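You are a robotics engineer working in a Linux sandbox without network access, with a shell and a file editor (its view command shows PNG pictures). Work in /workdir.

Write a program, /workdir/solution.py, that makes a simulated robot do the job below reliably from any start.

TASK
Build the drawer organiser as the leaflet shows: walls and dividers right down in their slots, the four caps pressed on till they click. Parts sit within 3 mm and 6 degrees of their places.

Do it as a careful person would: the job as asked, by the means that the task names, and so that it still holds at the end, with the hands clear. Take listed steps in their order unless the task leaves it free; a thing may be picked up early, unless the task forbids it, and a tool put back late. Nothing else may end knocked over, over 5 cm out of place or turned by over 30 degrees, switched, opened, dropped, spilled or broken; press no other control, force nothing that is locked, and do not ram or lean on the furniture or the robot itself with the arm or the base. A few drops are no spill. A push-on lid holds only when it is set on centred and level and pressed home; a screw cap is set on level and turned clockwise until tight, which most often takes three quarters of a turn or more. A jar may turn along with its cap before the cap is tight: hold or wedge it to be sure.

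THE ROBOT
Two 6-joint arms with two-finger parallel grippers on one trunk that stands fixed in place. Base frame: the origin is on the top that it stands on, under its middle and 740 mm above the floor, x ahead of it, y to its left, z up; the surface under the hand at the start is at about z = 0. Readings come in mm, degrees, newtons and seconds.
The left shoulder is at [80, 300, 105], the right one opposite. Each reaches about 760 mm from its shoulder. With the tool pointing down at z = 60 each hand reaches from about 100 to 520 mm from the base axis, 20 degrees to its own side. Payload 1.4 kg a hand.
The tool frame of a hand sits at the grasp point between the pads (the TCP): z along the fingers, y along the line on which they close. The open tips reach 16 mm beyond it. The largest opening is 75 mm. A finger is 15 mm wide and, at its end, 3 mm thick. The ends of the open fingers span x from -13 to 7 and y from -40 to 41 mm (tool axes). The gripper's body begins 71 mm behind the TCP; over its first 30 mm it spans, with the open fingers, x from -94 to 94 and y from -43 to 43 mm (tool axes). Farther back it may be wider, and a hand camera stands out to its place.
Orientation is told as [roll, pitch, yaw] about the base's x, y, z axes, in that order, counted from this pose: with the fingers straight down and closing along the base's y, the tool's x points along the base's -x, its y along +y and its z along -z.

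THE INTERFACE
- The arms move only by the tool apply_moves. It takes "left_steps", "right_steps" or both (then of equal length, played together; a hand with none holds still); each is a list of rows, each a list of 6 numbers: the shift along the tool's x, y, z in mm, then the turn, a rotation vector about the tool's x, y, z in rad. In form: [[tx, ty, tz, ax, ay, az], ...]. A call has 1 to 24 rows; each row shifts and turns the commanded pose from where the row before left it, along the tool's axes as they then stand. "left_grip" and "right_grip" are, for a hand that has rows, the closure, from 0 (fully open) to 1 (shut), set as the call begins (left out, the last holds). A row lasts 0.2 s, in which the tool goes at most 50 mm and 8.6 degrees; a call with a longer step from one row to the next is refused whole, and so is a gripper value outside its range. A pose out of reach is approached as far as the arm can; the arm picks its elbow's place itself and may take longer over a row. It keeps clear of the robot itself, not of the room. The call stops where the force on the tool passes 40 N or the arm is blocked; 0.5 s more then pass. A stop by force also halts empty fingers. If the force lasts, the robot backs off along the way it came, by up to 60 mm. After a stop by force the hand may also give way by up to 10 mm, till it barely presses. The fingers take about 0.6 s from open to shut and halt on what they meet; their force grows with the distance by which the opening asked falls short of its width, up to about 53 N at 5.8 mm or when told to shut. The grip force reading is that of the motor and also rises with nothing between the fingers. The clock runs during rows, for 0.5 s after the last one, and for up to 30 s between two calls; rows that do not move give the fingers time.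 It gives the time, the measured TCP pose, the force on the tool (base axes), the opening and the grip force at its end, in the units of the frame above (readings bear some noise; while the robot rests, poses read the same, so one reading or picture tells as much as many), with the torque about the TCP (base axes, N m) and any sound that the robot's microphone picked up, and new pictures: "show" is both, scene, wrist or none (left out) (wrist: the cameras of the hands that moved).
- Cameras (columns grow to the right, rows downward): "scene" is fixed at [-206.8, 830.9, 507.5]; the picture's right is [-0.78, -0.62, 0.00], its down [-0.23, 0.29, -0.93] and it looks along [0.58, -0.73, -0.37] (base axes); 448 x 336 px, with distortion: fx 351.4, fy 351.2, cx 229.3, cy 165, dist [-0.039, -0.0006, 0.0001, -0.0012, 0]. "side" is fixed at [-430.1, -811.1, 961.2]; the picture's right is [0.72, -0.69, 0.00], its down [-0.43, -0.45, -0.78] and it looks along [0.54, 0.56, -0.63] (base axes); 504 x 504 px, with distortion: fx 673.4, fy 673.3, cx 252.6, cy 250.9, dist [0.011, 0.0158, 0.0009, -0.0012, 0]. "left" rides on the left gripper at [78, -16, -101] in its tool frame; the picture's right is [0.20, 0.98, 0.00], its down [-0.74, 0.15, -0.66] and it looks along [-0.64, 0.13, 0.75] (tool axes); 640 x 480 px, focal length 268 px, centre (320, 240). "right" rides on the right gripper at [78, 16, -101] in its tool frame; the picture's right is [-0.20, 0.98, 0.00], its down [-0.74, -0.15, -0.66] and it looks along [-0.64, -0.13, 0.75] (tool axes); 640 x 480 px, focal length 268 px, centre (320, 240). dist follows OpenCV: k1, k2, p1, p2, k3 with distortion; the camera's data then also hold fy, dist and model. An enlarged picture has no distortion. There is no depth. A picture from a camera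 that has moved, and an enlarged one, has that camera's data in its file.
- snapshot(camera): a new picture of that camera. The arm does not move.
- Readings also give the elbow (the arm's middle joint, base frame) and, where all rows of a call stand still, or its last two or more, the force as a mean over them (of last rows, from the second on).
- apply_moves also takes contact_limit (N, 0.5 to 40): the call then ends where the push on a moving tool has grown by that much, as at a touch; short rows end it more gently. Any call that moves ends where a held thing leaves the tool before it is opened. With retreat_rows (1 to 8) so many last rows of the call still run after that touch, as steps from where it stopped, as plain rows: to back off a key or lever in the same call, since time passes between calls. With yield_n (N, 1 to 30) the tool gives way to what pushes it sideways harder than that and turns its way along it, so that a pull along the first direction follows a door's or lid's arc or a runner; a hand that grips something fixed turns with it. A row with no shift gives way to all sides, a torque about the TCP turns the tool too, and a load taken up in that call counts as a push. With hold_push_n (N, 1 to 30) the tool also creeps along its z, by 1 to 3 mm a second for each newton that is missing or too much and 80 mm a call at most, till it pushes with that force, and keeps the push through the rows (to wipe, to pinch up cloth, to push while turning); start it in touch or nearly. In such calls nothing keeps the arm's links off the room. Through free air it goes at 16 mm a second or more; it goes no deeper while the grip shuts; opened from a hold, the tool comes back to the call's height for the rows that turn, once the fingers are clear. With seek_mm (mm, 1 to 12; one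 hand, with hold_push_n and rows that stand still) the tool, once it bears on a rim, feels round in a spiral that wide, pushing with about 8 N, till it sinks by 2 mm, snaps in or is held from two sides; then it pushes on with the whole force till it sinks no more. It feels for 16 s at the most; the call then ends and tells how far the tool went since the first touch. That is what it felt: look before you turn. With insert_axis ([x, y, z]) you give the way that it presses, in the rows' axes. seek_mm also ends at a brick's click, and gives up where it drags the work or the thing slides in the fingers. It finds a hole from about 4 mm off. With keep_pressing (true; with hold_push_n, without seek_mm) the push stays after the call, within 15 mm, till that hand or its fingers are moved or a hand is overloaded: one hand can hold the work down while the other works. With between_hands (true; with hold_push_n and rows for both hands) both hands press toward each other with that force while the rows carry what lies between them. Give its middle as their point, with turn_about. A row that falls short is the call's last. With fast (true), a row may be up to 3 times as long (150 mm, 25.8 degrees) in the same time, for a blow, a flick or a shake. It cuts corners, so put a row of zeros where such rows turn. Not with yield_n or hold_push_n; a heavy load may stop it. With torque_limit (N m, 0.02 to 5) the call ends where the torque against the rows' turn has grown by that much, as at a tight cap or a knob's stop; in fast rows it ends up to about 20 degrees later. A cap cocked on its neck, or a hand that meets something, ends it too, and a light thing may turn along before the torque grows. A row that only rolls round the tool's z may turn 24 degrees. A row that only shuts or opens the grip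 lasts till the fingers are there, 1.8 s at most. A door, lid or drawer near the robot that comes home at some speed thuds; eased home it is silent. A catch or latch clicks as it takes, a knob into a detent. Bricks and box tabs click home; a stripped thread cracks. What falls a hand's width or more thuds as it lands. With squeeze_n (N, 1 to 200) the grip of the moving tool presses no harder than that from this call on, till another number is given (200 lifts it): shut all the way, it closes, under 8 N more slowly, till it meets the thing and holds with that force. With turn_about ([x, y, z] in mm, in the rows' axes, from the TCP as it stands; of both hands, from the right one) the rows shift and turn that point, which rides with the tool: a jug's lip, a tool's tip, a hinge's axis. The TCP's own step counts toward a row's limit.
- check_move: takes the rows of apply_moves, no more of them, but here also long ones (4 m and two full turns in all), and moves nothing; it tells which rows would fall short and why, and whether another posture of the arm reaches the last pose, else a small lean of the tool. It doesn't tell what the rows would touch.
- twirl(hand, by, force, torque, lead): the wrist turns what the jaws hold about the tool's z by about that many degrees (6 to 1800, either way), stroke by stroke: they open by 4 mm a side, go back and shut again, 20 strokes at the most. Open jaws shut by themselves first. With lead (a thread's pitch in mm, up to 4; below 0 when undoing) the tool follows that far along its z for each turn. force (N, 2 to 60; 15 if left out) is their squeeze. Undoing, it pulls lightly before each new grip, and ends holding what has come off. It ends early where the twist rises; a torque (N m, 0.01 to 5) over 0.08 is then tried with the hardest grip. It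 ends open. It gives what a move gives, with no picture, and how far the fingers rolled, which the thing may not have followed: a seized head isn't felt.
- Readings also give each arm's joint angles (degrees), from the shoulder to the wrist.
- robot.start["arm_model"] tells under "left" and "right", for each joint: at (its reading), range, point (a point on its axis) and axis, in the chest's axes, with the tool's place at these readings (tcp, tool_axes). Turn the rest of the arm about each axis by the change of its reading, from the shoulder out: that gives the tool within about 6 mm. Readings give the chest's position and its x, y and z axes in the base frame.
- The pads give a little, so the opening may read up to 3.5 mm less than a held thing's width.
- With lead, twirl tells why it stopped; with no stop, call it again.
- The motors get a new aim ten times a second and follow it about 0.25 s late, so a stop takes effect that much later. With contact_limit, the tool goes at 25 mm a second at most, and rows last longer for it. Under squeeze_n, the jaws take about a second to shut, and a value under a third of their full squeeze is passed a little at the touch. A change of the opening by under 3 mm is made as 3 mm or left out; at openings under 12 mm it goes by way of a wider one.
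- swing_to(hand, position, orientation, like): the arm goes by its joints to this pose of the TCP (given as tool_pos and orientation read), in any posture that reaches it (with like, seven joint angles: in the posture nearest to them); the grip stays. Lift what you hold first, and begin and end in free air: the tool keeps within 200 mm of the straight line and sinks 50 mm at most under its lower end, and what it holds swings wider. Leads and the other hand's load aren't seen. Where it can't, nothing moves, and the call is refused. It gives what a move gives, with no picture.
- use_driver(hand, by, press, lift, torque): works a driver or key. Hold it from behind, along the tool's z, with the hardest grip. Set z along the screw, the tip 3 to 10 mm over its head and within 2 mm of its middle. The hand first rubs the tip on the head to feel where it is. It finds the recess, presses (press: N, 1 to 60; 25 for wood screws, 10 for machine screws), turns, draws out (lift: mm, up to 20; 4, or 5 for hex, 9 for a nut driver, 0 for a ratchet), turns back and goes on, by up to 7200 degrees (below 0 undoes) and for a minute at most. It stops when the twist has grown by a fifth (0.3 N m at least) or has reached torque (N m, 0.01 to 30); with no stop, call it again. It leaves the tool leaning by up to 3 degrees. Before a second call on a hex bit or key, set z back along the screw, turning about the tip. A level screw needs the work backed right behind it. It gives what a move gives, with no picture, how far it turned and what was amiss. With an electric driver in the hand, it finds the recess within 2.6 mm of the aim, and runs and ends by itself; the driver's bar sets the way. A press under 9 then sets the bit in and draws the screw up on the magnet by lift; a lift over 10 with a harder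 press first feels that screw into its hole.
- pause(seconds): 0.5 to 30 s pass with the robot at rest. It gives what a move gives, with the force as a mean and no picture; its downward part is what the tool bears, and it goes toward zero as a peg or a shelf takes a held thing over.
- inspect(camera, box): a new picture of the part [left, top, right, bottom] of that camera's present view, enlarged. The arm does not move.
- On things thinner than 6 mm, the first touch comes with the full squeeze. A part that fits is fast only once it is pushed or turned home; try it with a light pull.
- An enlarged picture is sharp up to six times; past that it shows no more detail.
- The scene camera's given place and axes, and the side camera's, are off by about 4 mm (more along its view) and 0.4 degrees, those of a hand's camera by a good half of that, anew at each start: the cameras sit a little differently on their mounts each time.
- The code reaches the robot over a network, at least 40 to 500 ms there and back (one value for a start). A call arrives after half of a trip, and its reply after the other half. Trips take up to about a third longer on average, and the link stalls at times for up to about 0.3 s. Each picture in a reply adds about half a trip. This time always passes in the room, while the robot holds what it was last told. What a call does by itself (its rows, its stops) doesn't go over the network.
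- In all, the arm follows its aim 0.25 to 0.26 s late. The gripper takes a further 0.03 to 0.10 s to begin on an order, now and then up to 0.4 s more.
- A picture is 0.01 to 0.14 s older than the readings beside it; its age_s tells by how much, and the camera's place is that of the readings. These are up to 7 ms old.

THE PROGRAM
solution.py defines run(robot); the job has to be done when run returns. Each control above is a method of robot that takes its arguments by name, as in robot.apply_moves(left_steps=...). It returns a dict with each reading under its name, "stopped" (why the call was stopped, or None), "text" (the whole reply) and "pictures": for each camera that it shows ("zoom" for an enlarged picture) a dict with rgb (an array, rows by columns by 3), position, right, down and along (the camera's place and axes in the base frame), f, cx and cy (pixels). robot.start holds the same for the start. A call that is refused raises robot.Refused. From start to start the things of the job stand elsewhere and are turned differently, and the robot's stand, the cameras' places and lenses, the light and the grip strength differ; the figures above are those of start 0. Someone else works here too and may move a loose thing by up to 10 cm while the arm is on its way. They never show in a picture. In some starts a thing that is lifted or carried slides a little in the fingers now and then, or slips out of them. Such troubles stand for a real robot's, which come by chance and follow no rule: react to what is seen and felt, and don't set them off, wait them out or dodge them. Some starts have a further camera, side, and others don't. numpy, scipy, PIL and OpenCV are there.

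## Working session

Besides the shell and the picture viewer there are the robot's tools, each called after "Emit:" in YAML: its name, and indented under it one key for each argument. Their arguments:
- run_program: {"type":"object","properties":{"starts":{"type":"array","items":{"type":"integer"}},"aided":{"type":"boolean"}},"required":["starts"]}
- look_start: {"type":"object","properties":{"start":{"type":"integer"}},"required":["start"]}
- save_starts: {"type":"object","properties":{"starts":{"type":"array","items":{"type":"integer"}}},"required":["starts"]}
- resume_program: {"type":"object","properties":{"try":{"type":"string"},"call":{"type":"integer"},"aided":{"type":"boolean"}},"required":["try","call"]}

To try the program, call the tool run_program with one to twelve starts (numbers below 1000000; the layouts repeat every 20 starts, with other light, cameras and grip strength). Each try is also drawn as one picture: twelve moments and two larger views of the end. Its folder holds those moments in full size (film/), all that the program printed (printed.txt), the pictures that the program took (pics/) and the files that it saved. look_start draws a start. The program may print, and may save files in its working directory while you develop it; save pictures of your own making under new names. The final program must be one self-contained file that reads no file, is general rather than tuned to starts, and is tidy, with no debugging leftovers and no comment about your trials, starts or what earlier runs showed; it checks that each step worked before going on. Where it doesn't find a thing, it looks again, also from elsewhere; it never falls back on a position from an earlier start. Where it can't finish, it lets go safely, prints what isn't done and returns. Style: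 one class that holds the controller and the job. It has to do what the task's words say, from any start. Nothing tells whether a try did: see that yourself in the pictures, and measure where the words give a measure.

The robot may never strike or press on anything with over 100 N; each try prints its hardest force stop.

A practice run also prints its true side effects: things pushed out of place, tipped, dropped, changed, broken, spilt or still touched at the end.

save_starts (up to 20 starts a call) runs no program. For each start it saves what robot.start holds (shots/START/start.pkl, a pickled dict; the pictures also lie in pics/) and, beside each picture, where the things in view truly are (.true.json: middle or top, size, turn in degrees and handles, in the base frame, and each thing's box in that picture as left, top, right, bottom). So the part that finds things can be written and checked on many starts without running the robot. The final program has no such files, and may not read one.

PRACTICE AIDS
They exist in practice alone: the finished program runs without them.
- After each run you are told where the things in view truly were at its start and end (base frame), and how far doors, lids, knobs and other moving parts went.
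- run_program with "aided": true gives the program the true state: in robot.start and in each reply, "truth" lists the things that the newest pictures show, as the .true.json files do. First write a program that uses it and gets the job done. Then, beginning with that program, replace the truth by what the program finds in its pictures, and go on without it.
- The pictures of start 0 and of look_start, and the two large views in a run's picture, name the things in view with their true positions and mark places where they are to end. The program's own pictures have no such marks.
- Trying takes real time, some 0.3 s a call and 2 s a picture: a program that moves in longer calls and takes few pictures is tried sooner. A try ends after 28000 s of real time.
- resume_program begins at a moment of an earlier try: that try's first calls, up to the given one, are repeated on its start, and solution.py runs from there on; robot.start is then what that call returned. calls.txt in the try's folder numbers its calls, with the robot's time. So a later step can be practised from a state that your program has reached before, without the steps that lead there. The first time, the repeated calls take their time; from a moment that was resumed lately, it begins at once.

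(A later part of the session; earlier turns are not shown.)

```bash
cd /workdir/runs/037_start160; python3 - <<'E'
import cv2,numpy as np
ims=[cv2.resize(cv2.imread(f),(640,480)) for f in('o0431_plate.jpg','o0453_plate.jpg','o0457_plate.jpg')]
ims.append(cv2.resize(cv2.imread(sorted(__import__('glob').glob('film/*'))[6]),(640,480)))
cv2.imwrite('/workdir/dev/m.png',np.vstack([np.hstack(ims[:2]),np.hstack(ims[2:])]))
E
ls film; sed -n '449,453p' calls.txt | cut -c1-200
```

```text
00_0s.png
01_62s.png
02_167s.png
03_276s.png
04_431s.png
05_664s.png
06_1010s.png
07_1258s.png
08_1563s.png
09_1928s.png
10_2633s.png
11_2921s.png
449 1010.9 s apply_moves
450 1012.5 s apply_moves
451 1015.1 s apply_moves
452 1018.8 s apply_moves
453 1019.1 s snapshot
```

View /workdir/dev/m.png

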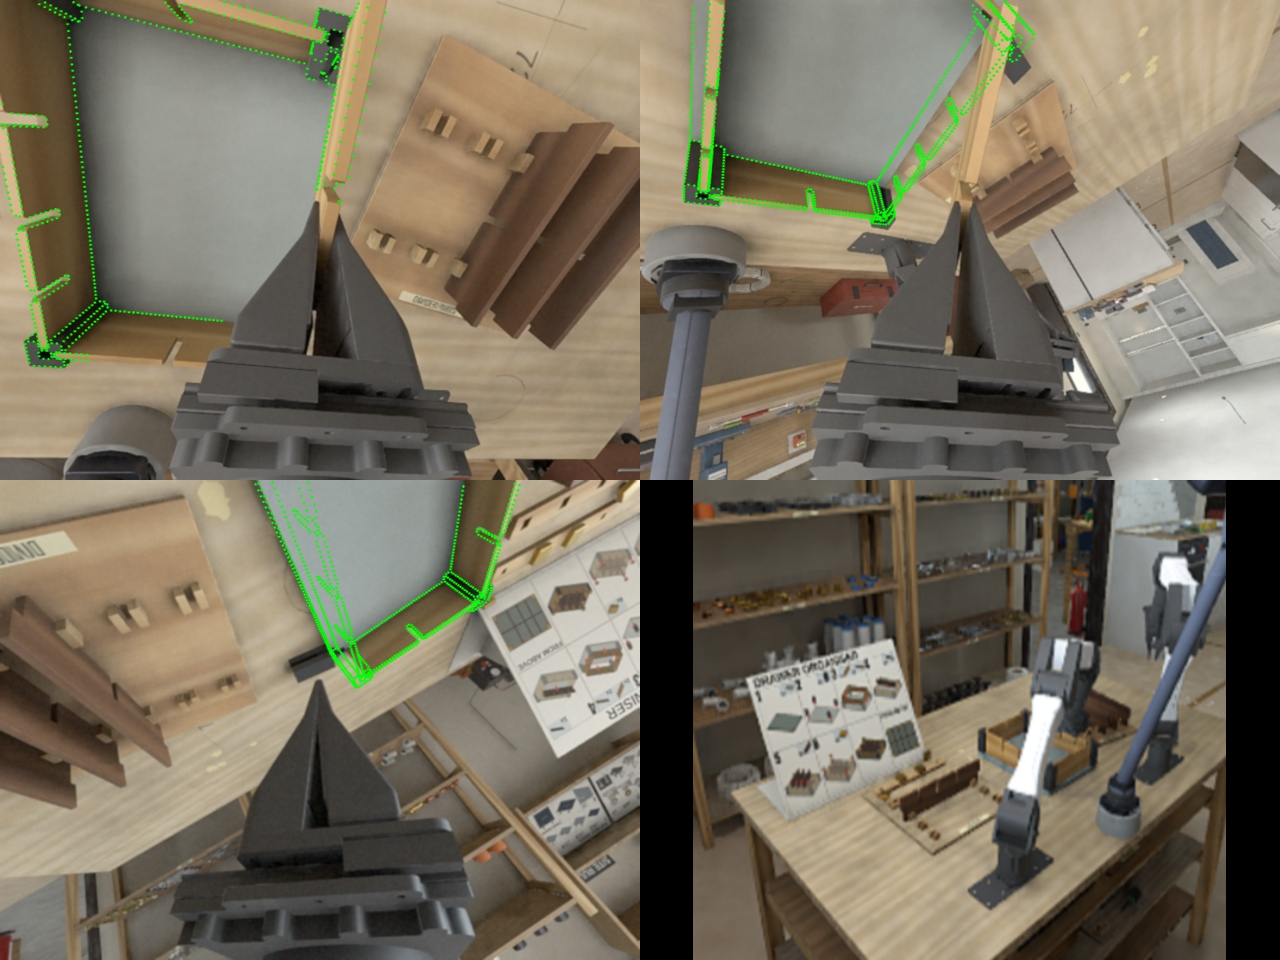

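```bash
cd /workdir; ls dev dev/src; wc -l dev/src/*
```

```text
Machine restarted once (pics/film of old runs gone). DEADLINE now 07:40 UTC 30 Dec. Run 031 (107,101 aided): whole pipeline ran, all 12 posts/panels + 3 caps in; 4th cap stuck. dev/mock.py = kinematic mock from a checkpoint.
Run 032: 'blocked' stop at ~12deg joint lag (=30-33 N at far reach); hold_push gives 12 N sideways (avoid). Fast ramp overshoots the block. Cap in-hand fit on goldness alone gives false 15deg slides (pale top face) -> add creases + real image; use OTHER hand as witness camera. Real time ~1.6 s/call.
Run 034 (resume 031_start101@458): witness + creased cap model -> 4 caps first try. Resume replay is SLOW (20 min for 458 calls) - prefer fresh runs. dev/sy.py RUN [from to] [-v] = condensed say.txt; mkres.sh RUN CK builds a resume.
Replaced drag by nudge (side push with shut tips); dev/top.py CK = top view of a checkpoint's world.
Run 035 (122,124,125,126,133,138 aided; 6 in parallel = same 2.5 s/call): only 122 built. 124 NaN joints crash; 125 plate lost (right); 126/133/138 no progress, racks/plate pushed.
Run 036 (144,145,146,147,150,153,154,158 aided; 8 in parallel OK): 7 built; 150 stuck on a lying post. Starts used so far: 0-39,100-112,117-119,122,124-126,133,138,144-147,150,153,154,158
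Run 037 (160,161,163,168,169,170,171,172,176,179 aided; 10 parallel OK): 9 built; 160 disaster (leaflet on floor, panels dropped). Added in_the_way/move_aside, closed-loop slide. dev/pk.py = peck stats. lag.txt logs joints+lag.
dev:
base0.py
build.sh
cal1.pkl
cal1.py
cal2.py
cal3.pkl
cal3.py
cal4.py
ck.py
d4.py
d5.py
dbg.py
devkit.py
ed.py
ex1.py
ex1run.py
ex2run.py
ex3.py
ex4.py
ex5.py
ins.py
kin.py
m.png
m2.png
main.py
mkres.sh
mock.py
mockall.sh
mon.sh
mont.py
off.py
pk.py
plot.py
res.py
src
src_036
summ.py
sy.py
t.py
t2.py
t3.py
top.py
vis.py

dev/src:
a_geometry.py
b_shapes.py
c_vision.py
c_z_find.py
d_grasps.py
e_state.py
f_motion.py
g_look.py
h_plan.py
i_insert.py
j_job.py
   153 dev/src/a_geometry.py
   194 dev/src/b_shapes.py
   244 dev/src/c_vision.py
   234 dev/src/c_z_find.py
   168 dev/src/d_grasps.py
   159 dev/src/e_state.py
   172 dev/src/f_motion.py
   328 dev/src/g_look.py
   132 dev/src/h_plan.py
    67 dev/src/i_insert.py
   499 dev/src/j_job.py
  2350 total
```

```bash
cd /workdir/dev; cat src/j_job.py
```

```text
    # -----------------------------------------------------------------------------------------
    # Gripping and letting go

    def holding(self, hand):
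        """Whether the hand still has its part; one that it has lost is marked so."""
        arm, part = self.arms[hand], self.arms[hand].part
        if part and abs(arm.opening + .9 - widths(part.kind, inverse(part.hold))) > 2.5:
            say("LOST", part.kind, float(arm.opening), middle_of(part.shape, self.whereabouts(part)))
            part.pose, part.state, part.sought = self.whereabouts(part), "lost", False
            arm.part, self.shaken = None, True
            self.line(hand, shift(z=STAND_OFF) @ self.tool(hand), pace=7)
        return arm.part is not None

    def grip(self, hand, part, grasp):
        """Closes the hand on a loose part, or on one in the other hand; returns whether it has it."""
        arm, width, loose = self.arms[hand], widths(part.kind, grasp), part.state == "loose"
        expected = self.whereabouts(part)
        goal = expected @ grasp
        way = way_out(goal) if loose else -goal[:3, 2]
        back = pose(position=np.outer((0, 10, 22, STAND_OFF), way)) @ goal
        opening = next((width + spare for spare in (20, 15) if loose and clearance(
            self.room(part), back, hand_spheres(hand, width + spare), False).min() > 4), width + 11)
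        if not self.travel(hand, self.joints_for(hand, back[-1]), opening):
            return False
        if not loose and not self.holding(OTHER[hand]):
            return False
        if not self.sight(hand, part) and not part.failures:
            part.sure = False
            return False
        if apart(part.shape, part.pose, expected) > 7:
            return False
        goal, tip = part.pose @ grasp, np.array([[0, 0, 12]])
        if self.line(hand, shift(*way * 16) @ goal, pace=10):
            self.settle(hand, shift(*way * 16) @ goal, tip, 2, 3)
            if self.line(hand, goal, pace=6):
                self.settle(hand, goal, tip, 1, .8)
                say("grip miss", self.miss(hand, goal, tip))
                self.send(hand, still=6, opening=0)
        say("width", float(arm.opening))
        if abs(arm.opening + .9 - width) > 1:
            self.send(hand, still=3, opening=opening)
            self.line(hand, shift(*way * STAND_OFF) @ self.tool(hand), pace=8)
            part.sure = False
            return False
        part.hold = squared(inverse(self.tool(hand)) @ part.pose, part.shape)
        arm.part, part.state, part.checked = part, "held", False
        return True

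    def let_go(self, hand, hold, way=np.array([0, 0, 1])):
        """Takes the strain off the joints, opens a little and draws back until the part is left behind."""
        arm, part = self.arms[hand], self.arms[hand].part
        self.send_joints(hand, [arm.joints])
        self.send(hand, still=3, opening=widths(part.kind, inverse(hold)) + 12)
        arm.part, tool = None, self.tool(hand)
        goals = pose(position=np.outer(np.arange(STAND_OFF, 80, 6), way)) @ tool
        gaps = clearance(make_room([(part.shape, tool @ hold)]), goals, hand_spheres(hand, 0), False, 10)
        self.line(hand, goals[gaps.argmax()], pace=7, still=1)

    def pick_up(self, hand, part, grasp):
        if not self.grip(hand, part, grasp):
            return False
        points, rise = carry(part.pose, part.shape.points), STAND_OFF
        if self.over_bottom(points.mean(0)) and part.kind != "post":
            rise = max(rise, CLUTTER - points[:, 2].min())
        self.line(hand, shift(z=rise) @ self.tool(hand), pace=7, still=1)
        return True

    def bring(self, hand, T, spare=0):
        """Carries the held part to this pose, or up to spare higher; returns whether it got there."""
        goal = T @ inverse(self.arms[hand].part.hold)
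        goal = shift(z=spare * (self.leeway(hand, shift(z=spare) @ goal) > 3)) @ goal
        arrived = self.travel(hand, self.joints_for(hand, goal))
        return self.holding(hand) and arrived

    def set_down(self, hand, T):
        """Stands the held part free, to be gripped anew."""
        part = self.arms[hand].part
        if not (self.bring(hand, shift(z=20) @ T, 10) and self.check_hold(hand, self.witness(hand))):
            return False
        goal, feet = T @ inverse(part.hold), carry(part.hold, FEET[part.kind])
        if clearance(self.room(), goal[None], hand_spheres(hand, 36))[0] < 0:
            return False
        if not self.line(hand, shift(z=4) @ goal, pace=6):
            return False
        self.settle(hand, shift(z=3) @ goal, np.vstack([feet, feet + 60 * part.hold[:3, 2]]), 1.5, 1.5)
        self.press(hand, [(shift(z=-3) @ goal, 0, 5)], feet.mean(0))
        if not self.holding(hand):
            return False
        part.pose = shift(*self.miss(hand, goal, feet).mean(0) * [1, 1, 0]) @ T
        part.state, part.sure = "loose", True
        self.let_go(hand, part.hold)
        return True

    def lay_down(self, hand):
        """Lays the held part on a free spot of the table, however it then comes to rest."""
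        part, draw, spheres = self.arms[hand].part, self.random.uniform, self.bulk(hand, 50)
        tools = (shift(draw(200, 500, 6000), draw(-400, 400, 6000)) @ turn("z", draw(-180, 180, 6000))
                 @ turn("y", draw(-60, 40, 6000)) @ turn("x", draw(-60, 60, 6000)) @ DOWN)
        tools = shift(z=1 - clearance(make_room([]), tools, spheres, enough=200)) @ tools
        tools = tools[np.minimum(self.leeway(hand, tools), self.leeway(hand, shift(z=40) @ tools)) > 6]
        cost = middle_of(part.shape, tools @ part.hold)[:, 2] - clearance(self.room(built=True), tools, spheres, False, 60)
        for goal in tools[np.argsort(cost)[:8]]:
            if self.holding(hand) and self.travel(hand, self.joints_for(hand, shift(z=40) @ goal)):
                self.line(hand, goal, pace=6)
                break
        if self.holding(hand):
            part.pose, part.state, part.sure, part.failures = self.whereabouts(part), "loose", False, 1
            self.let_go(hand, part.hold)

    def hand_over(self, giver, T, grasp):
        part, taker = self.arms[giver].part, OTHER[giver]
        before = part.hold
        if not self.bring(giver, T):
            return False
        if not self.check_hold(giver, False):
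            self.check_hold(giver, self.witness(giver))
        if not self.holding(giver) or apart(part.shape, part.hold, before) > 3:
            return False
        if not self.grip(taker, part, grasp):
            return False
        self.let_go(giver, before, -self.tool(giver)[:3, 2])
        self.rest(giver)
        return True

    def take_aim(self, hand, careful):
        """Sees where the bottom and the held part are; returns whether both are sure."""
        if not careful and self.follow_bottom(hand) and self.check_hold(hand, False):
            return True
        witnessed = self.witness(hand)
        seen = witnessed and self.follow_bottom(OTHER[hand])
        seen = self.follow_bottom(hand, seen) or seen
        return bool(seen) and self.holding(hand) and self.check_hold(hand, witnessed)

    def put(self, hand, place):
        """Puts the held part into its place and lets go; returns whether it went in."""
        part, snaps = self.arms[hand].part, self.snaps
        above = place @ shift(z=MOUTHS[part.kind][0] + 12)
        for attempt in range(3):
            expected = self.bottom() @ above @ inverse(part.hold)
            if not self.bring(hand, self.bottom() @ above, 4 if part.kind in SMALL else 12):
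                return False
            if not self.take_aim(hand, attempt or part.failures or part.kind in SMALL):
                return False
            if apart(part.shape, self.bottom() @ above, expected @ part.hold) > 10:
                return False
            if self.insert(hand, place, attempt + 3 * part.failures) and self.holding(hand):
                self.let_go(hand, part.hold)
                self.note_placed(part, place)
                part.clicked = self.snaps > snaps
                return True
            self.shaken = True
            if not self.holding(hand):
                return False
            rise = above[2, 3] - place[2, 3] - self.feet(hand, place)[:, 2].min()
            self.send_joints(hand, [self.arms[hand].joints])
            self.line(hand, shift(z=rise) @ self.tool(hand), pace=4)
            if not self.holding(hand):
                return False
        return False

    def note_placed(self, part, place):
        """Adds a part to the assembly or, with no place, takes it out."""
        part.state, part.place = "loose" if place is None else "placed", place
        self.assembly = joined([(SHAPES["bottom"], EYE)] + [(other.shape, other.place) for other in self.parts
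                                                            if other.state == "placed"])
        self.unsettle(.5, .2)

    # -----------------------------------------------------------------------------------------
    # Working with shut fingertips

    def hover_over(self, top, way=np.zeros(3), room=None):
        """Takes a hand's shut fingertips over the point top, so that they can come down there and go
        on by way through the room. Returns the hand, its pose at top and the lowest point, or None."""
        draw = self.random.uniform
        turns = turn("z", draw(-180, 180, 4000)) @ turn("y", draw(-60, 35, 4000)) @ turn("x", draw(-30, 30, 4000)) @ DOWN
        tips = np.array([(x, y, 16) for x in (-6, 4.5) for y in (-2.5, 2.5)])
        shares = np.exp(-carry(turns, tips - tips.mean(0))[..., 2] / .6)
        shares /= shares.sum(1, keepdims=True)
        points = shares @ tips
        vague = (shares * norm(tips - points[:, None])).sum(1)
        tools, choices = shift(*top) @ turns @ pose(position=-points), []
        for hand in SIDE:
            keep = np.min([self.leeway(hand, shift(*step) @ tools) for step in (way, way * 0, (0, 0, 18))], 0) > 6
            for share in np.linspace(0, 1, 1 + int(norm(way) / 10)):
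                keep[keep] = clearance(room if share else self.room(), shift(*share * way + [0, 0, 5]) @ tools[keep],
                                       hand_spheres(hand, 0)) > 2
            for index in np.flatnonzero(keep)[:250]:
                levers = jacobian(self.frames(hand, self.joints_for(hand, tools[index])), top)[2] / RAD / 1000
                give = 30 * np.abs(levers / STIFFNESS)
                choices.append((give.max() + .3 * norm(give) + .5 * vague[index], hand, index))
        for cost, hand, index in sorted(choices)[:3]:
            if self.travel(hand, self.joints_for(hand, shift(z=16) @ tools[index]), 0):
                say("tip", hand, float(cost), float(vague[index]))
                return hand, tools[index], points[index]
        return None

    def push_home(self, part, spot, forces):
        """Presses on a spot of a placed part, harder and harder until it clicks."""
        before, snaps = self.bottom(), self.snaps
        part.pushes += 1
        reach = self.hover_over(carry(before @ part.place, spot[None])[0])
        if reach is None:
            return
        hand, goal, point = reach
        self.follow_bottom(hand)
        goal = self.bottom() @ inverse(before) @ goal
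        if self.line(hand, shift(z=4) @ goal, pace=5):
            self.settle(hand, shift(z=4) @ goal, point[None], 1, 2)
            self.press(hand, [(goal, 3, 3)], point)
            for force in forces:
                if self.snaps > snaps or not self.press(hand, [(goal, force, 4 if force < 30 else 1)], point):
                    break
                say("push", hand, force, self.miss(hand, goal, point[None]), np.array(self.reply[hand + "_force"]))
            self.press(hand, [(goal, 0, 4)], point)
        self.line(hand, shift(z=25) @ goal, pace=6)
        part.clicked |= self.snaps > snaps

    def press_cap(self, cap):
        self.push_home(cap, np.r_[2 * DITHER[cap.pushes], 10], (18, 27, 36, 44))

    def free_ways(self, shape, T, room, longest):
        """Random ways along which a thing can slide without meeting anything."""
        draw, spheres = self.random.uniform, dots(shape)
        ways = (turn("z", draw(0, 360, 900)) @ shift(15 * (longest / 15) ** draw(0, 1, 900)))[:, :3, 3]
        least = min(clearance(room, shift(z=3) @ T[None], spheres, False)[0] - 1, 2)
        for share in np.linspace(1, 0, int(longest / 12), endpoint=False):
            ways = ways[clearance(room, pose(position=share * ways + [0, 0, 3]) @ T, spheres, False, 3) > least]
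        return ways[:70]

    def slide(self, shape, T, way, room):
        """Pushes a thing along from behind; returns the way that it seems to have gone, or None if
        no hand could get at it."""
        middle, ahead = middle_of(shape, T), way / norm(way)
        middle[2] = min(middle[2], carry(T, shape.points)[:, 2].min() + 8)
        behind = middle - np.outer(np.arange(220), ahead)
        gaps = clearance(make_room([(shape, T)]), pose(position=behind), np.zeros((1, 4)), False)
        touch, start = (behind[np.flatnonzero(gaps < gap).max(initial=0)] for gap in (3, 13))
        reach = self.hover_over(start - [0, 0, 3], touch - start + way, room)
        if reach is None:
            return None
        hand, goal, point = reach[0], shift(z=3) @ reach[1], reach[2][None]
        length, asked, gone = norm(touch - start + way), 0, 0
        if self.line(hand, goal, pace=5):
            self.settle(hand, goal, point, 2, 1)
            # The harder the thing resists, the farther the fingers trail their command.
            while gone < length - 3 and asked - gone < 14 + shape.radius / 7:
                asked += min(18, length - gone)
                if not self.line(hand, shift(*asked * ahead) @ goal, pace=4):
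                    break
                gone = self.miss(hand, goal, point)[0] @ ahead
        say("NUDGE", shape.radius, way, float(length), float(asked), float(gone))
        self.line(hand, shift(*-6 * ahead + [0, 0, STAND_OFF]) @ self.tool(hand), pace=6)
        return ahead * max(norm(way) - length + gone, 0)

    def grip_costs(self, part, poses, room):
        """What each grasp costs each hand with the part in each of these poses."""
        grasps = GRASPS[part.kind]
        return grasps.cost + np.array([self.effort(hand, part.kind, poses, grasps.poses, room, STAND_OFF)
                                       for hand in SIDE])

    def nudge(self, part):
        """Pushes a part that no hand can use as it lies towards a spot where one can grip it."""
        room = self.room(part)
        ways = self.free_ways(part.shape, part.pose, room, 280)
        poses = pose(position=ways) @ part.pose
        cost = self.grip_costs(part, poses, self.room(part, built=True)).min((0, 2), initial=25)
        for way in ways[np.argsort(cost + norm(ways) / 40 + norm(poses[:, :3, 3] - [330, 0, 0]) / 25)[:25]]:
            gone = self.slide(part.shape, part.pose, way * min(1, 90 / norm(way)), room)
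            if gone is not None:
                part.pose = shift(*gone) @ part.pose
                return

    def draw_bottom(self):
        """Slides the bottom nearer if a wall's place is at the end of the arms' reach."""
        def worst(way):
            return min(self.hardship(far[0][0], inverse(self.bottom()) @ shift(*way) @ self.bottom() @ far[0][1], False), 12)

        far = sorted(self.open_places(STEPS[1]), key=lambda item: -(self.bottom() @ item[1])[0, 3])[:1]
        now = worst(np.zeros(3)) if far else 0
        if now < 3:
            return
        carried = [part for part in self.parts if part.state == "loose"
                   and self.over_bottom(middle_of(part.shape, part.pose))]
        room = self.room(*carried, bottom=False)
        ways = self.free_ways(self.assembly, self.bottom(), room, 46)
        cost = np.array([worst(way) + way[0] / 200 + norm(way) / 80 for way in ways])
        for index in np.argsort(cost)[:8]:
            gone = self.slide(self.assembly, self.bottom(), ways[index], room) if cost[index] < now else None
            if gone is not None:
                self.state[-3:-1] += gone[:2]
                self.unsettle(8, 4)
                for part in carried:
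                    part.pose, part.sure = shift(*gone) @ part.pose, False
                self.view_assembly()
                return

    # -----------------------------------------------------------------------------------------
    # The job

    def open_places(self, kinds):
        return [(kind, place) for kind in kinds for place in PLACES[kind] if not any(
            norm(part.place[:3, 3] - place[:3, 3]) < 1 for part in self.all_of(kind, "placed"))]

    def next_step(self):
        return next((kinds for kinds in STEPS if self.open_places(kinds)), None)

    def hardship(self, kind, place, bottom=True):
        """What it costs the better hand to put a part into this place."""
        grasps, room = GRASPS[kind], self.room(*self.parts, bottom=bottom)
        return min((grasps.cost + self.seat_effort(hand, kind, place, grasps.poses, room)).min() for hand in SIDE)

    def choose_direction(self):
        """Turns the bottom's frame half round if the notched panels are easier to bring that way."""
        costs = []
        for _ in range(2):
            self.state[-1] += 180
            costs.append(sum(min(self.plan(self.all_of(kind, "loose")[0], place).cost, 50)
                             for kind in ("long wall", "long divider") for place in PLACES[kind]))
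        say("direction", np.array(costs))
        self.state[-1] += 180 * (costs[0] < costs[1])

    def in_the_way(self):
        """The loose parts that lie where the organiser is to stand, or too near to be gripped later."""
        site, parts = make_room([(SITE, self.bottom())]), []
        for part in self.parts:
            if part.state == "loose" and part.failures < 5 and not self.in_rack(part):
                gap = clearance(site, part.pose[None], dots(part.shape), False)[0]
                if gap < 4 or (gap < 35 and part.kind == "cap" and np.isinf(
                        self.grip_costs(part, part.pose[None], self.room(part, built=True))).all()):
                    parts.append(part)
        return parts

    def move_aside(self, part):
        """Takes a part that isn't needed yet to a free spot."""
        costs = self.grip_costs(part, part.pose[None], self.room(part))[:, 0]
        costs += self.random.uniform(0, 2, costs.shape) * part.failures
        side, grasp = np.unravel_index(costs.argmin(), costs.shape)
        hand, failures = list(SIDE)[side], part.failures
        say("ASIDE", self.robot.n, part.kind, part.pose[:3, 3], float(costs.min()))
        if np.isinf(costs.min()):
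            self.nudge(part)
        elif self.pick_up(hand, part, GRASPS[part.kind].poses[grasp]):
            self.lay_down(hand)
        part.sure, part.failures = False, failures + 1

    def make_sure(self, part):
        """Examines a loose part; one that doesn't show counts as lost."""
        fit = self.examine(part, part.pose)
        part.state, part.pose = ("loose", fit.pose) if fit else ("lost", part.pose)
        part.sure, part.sought = True, False

    def look_again(self, kind):
        """Brings what is known of the parts of this kind up to date."""
        for part in self.all_of(kind, "loose"):
            if not part.sure and (part.failures or not any(other.sure for other in self.all_of(kind, "loose"))):
                self.make_sure(part)
        lost = self.all_of(kind, "lost")
        if lost and not (all(part.sought for part in lost) and self.all_of(kind, "loose")):
            below = middle_of(SHAPES[kind], lost[0].pose) * [1, 1, 0] + [0, 0, 30]
            self.find_lost(kind, self.look_round(5) + self.look_at(below, 130, count=4))
        # A part that slipped from the fingers may have fallen into its place.
        for part, (_, place) in product(self.all_of(kind, "loose"), self.open_places([kind])):
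            gaps = apart(part.shape, self.bottom() @ place @ ALIKE[kind], part.pose)
            if gaps.min() < 4:
                self.note_placed(part, place @ ALIKE[kind][gaps.argmin()])

    def choose(self, kinds, parts):
        """The plan for the hardest open place that one of these parts can be brought to, or None."""
        places = sorted(self.open_places(kinds), key=lambda item: -self.hardship(*item))
        places.sort(key=lambda item: not (parts[0].state == "held" and item[1] is self.aim))
        best = Record(cost=np.inf)
        for care, (kind, place) in product((1, .3), places):
            for part in parts:
                if part.kind == kind and best.cost > 4.5:
                    plan = self.plan(part, place, care)
                    if plan.cost < best.cost:
                        best, best.part, self.aim = plan, part, place
            if best.cost < np.inf:
                return best
        return None

    def advance(self, kinds):
        """Makes one move towards filling a place of these kinds."""
        holder = [hand for hand in SIDE if self.holding(hand)]
        for kind in () if holder else kinds:
            self.look_again(kind)
        strays = [] if holder else self.in_the_way()
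        if strays and not strays[-1].sure:
            return self.make_sure(strays[-1])
        if len(strays) > 1 or strays and strays[0].kind not in kinds:
            return self.move_aside(strays[-1])
        loose = strays or [part for kind in kinds for part in self.all_of(kind, "loose")]
        parts = [self.arms[hand].part for hand in holder] or [part for part in loose if part.sure]
        if not parts:
            return
        plan = self.choose(kinds, parts)
        if holder and (plan is None or parts[0].failures > 3):
            say("LAY DOWN", self.robot.n)
            return self.lay_down(holder[0])
        if plan is None:
            part = min(loose, key=lambda part: (part.sure, part.failures))
            if part.sure and part.failures and self.in_rack(part):
                self.draw_bottom()
            elif part.sure and part.failures:
                self.nudge(part)
            part.sure, part.failures = False, part.failures + 1
            return
        part = plan.part
        say("PLAN", self.robot.n, part.kind, part.state, part.pose[:3, 3].round(), "->", self.aim[:2, 3], plan.hand, plan.move, float(plan.cost), clock())
        if not holder:
            done = self.pick_up(plan.hand, part, plan.grasp)
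        elif plan.move == "put":
            done = self.put(plan.hand, plan.goal)
        elif plan.move == "set down":
            done = self.set_down(plan.hand, plan.goal)
        else:
            done = self.hand_over(plan.hand, plan.goal, plan.next_grasp)
        part.failures = 0 if done else part.failures + 1
        if not done:
            failed(self)
        if part.state == "placed" and part.kind == "cap" and not part.clicked:
            self.press_cap(part)

    def view_assembly(self, part=None):
        """Two views of the whole assembly, or of one part of it."""
        views = []
        for hand in [*SIDE] * 2:
            middle = middle_of(part.shape, self.whereabouts(part)) if part else self.bottom()[:3, 3] + [0, 0, 60]
            distance = 150 + part.shape.radius if part else 280
            if len(views) < 2 and self.go_to_see(hand, middle, views, 1, distance):
                view = self.follow_bottom(hand, bool(views))
                if view and part:
                    view = self.view(hand, middle + (part.shape.radius + 15) * COMPASS)
                if view:
                    view.seen_from = inverse(self.bottom()) @ view.pose
                    views.append(view)
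        for view in views:
            view.pose = self.bottom() @ view.seen_from
        return views

    def review(self):
        """Checks that every placed part sits right down. One that doesn't is pressed, and at last
        counts as loose again. Returns whether all was well."""
        views, well, self.shaken = self.view_assembly(), True, False
        if not views:
            raise RuntimeError("the bottom was lost from sight")
        fits = [(part, self.check_seat(part, views)) for part in self.parts if part.state == "placed"]
        for part, fit in fits:
            if fit.quality < .4 or fit.heights.max() > 2:
                fit = self.check_seat(part, self.view_assembly(part) or views)
            gone, high = fit.quality < .25 and fit.count > 20, fit.heights.max() > 2.2
            if gone or high and part.pushes > 2:
                say("UNSEATED", part.kind)
                self.note_placed(part, None)
                part.pose, part.sure, part.failures, part.pushes, part.clicked = fit.pose, False, 1, 0, False
            elif part.kind == "cap" and not part.clicked and part.pushes < 5:
                self.press_cap(part)
            elif high:
                say("HIGH", part.kind)
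                foot, top = FEET[part.kind][fit.heights.argmax()], part.shape.solids[0, 1, 2]
                self.push_home(part, np.array([.7 * foot[0], 0, top + fit.heights.max()]), (8, 15))
            else:
                continue
            well = False
        return well

    def build(self):
        self.get_bearings()
        self.survey()
        self.draw_bottom()
        self.choose_direction()
        idle = 0
        while idle < PATIENCE:
            kinds, placed = self.next_step(), sum(part.state == "placed" for part in self.parts)
            if kinds:
                checkpoint(self, kinds[0][:4] + kinds[0][-4:])
                self.advance(kinds)
            elif self.review():
                return
            idle = 0 if sum(part.state == "placed" for part in self.parts) > placed else idle + 1
            empty = not any(self.holding(hand) for hand in SIDE)
            if empty and self.next_step() and (self.shaken or self.next_step() != kinds):
                self.review()
        raise RuntimeError("no progress after many tries")

    def run(self):
        try:
            self.build()
        except (RuntimeError, self.robot.Refused) as trouble:
            print("Stopped:", trouble)
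        for hand in SIDE:
            if self.holding(hand):
                self.lay_down(hand)
        for hand in SIDE:
            self.rest(hand)
        undone = [kind for kind, _ in self.open_places(PLACES)]
        undone += ["click of a cap" for cap in self.all_of("cap", "placed") if not cap.clicked]
        print("Not done: " + ", ".join(undone) if undone else "The organiser is built.")
```

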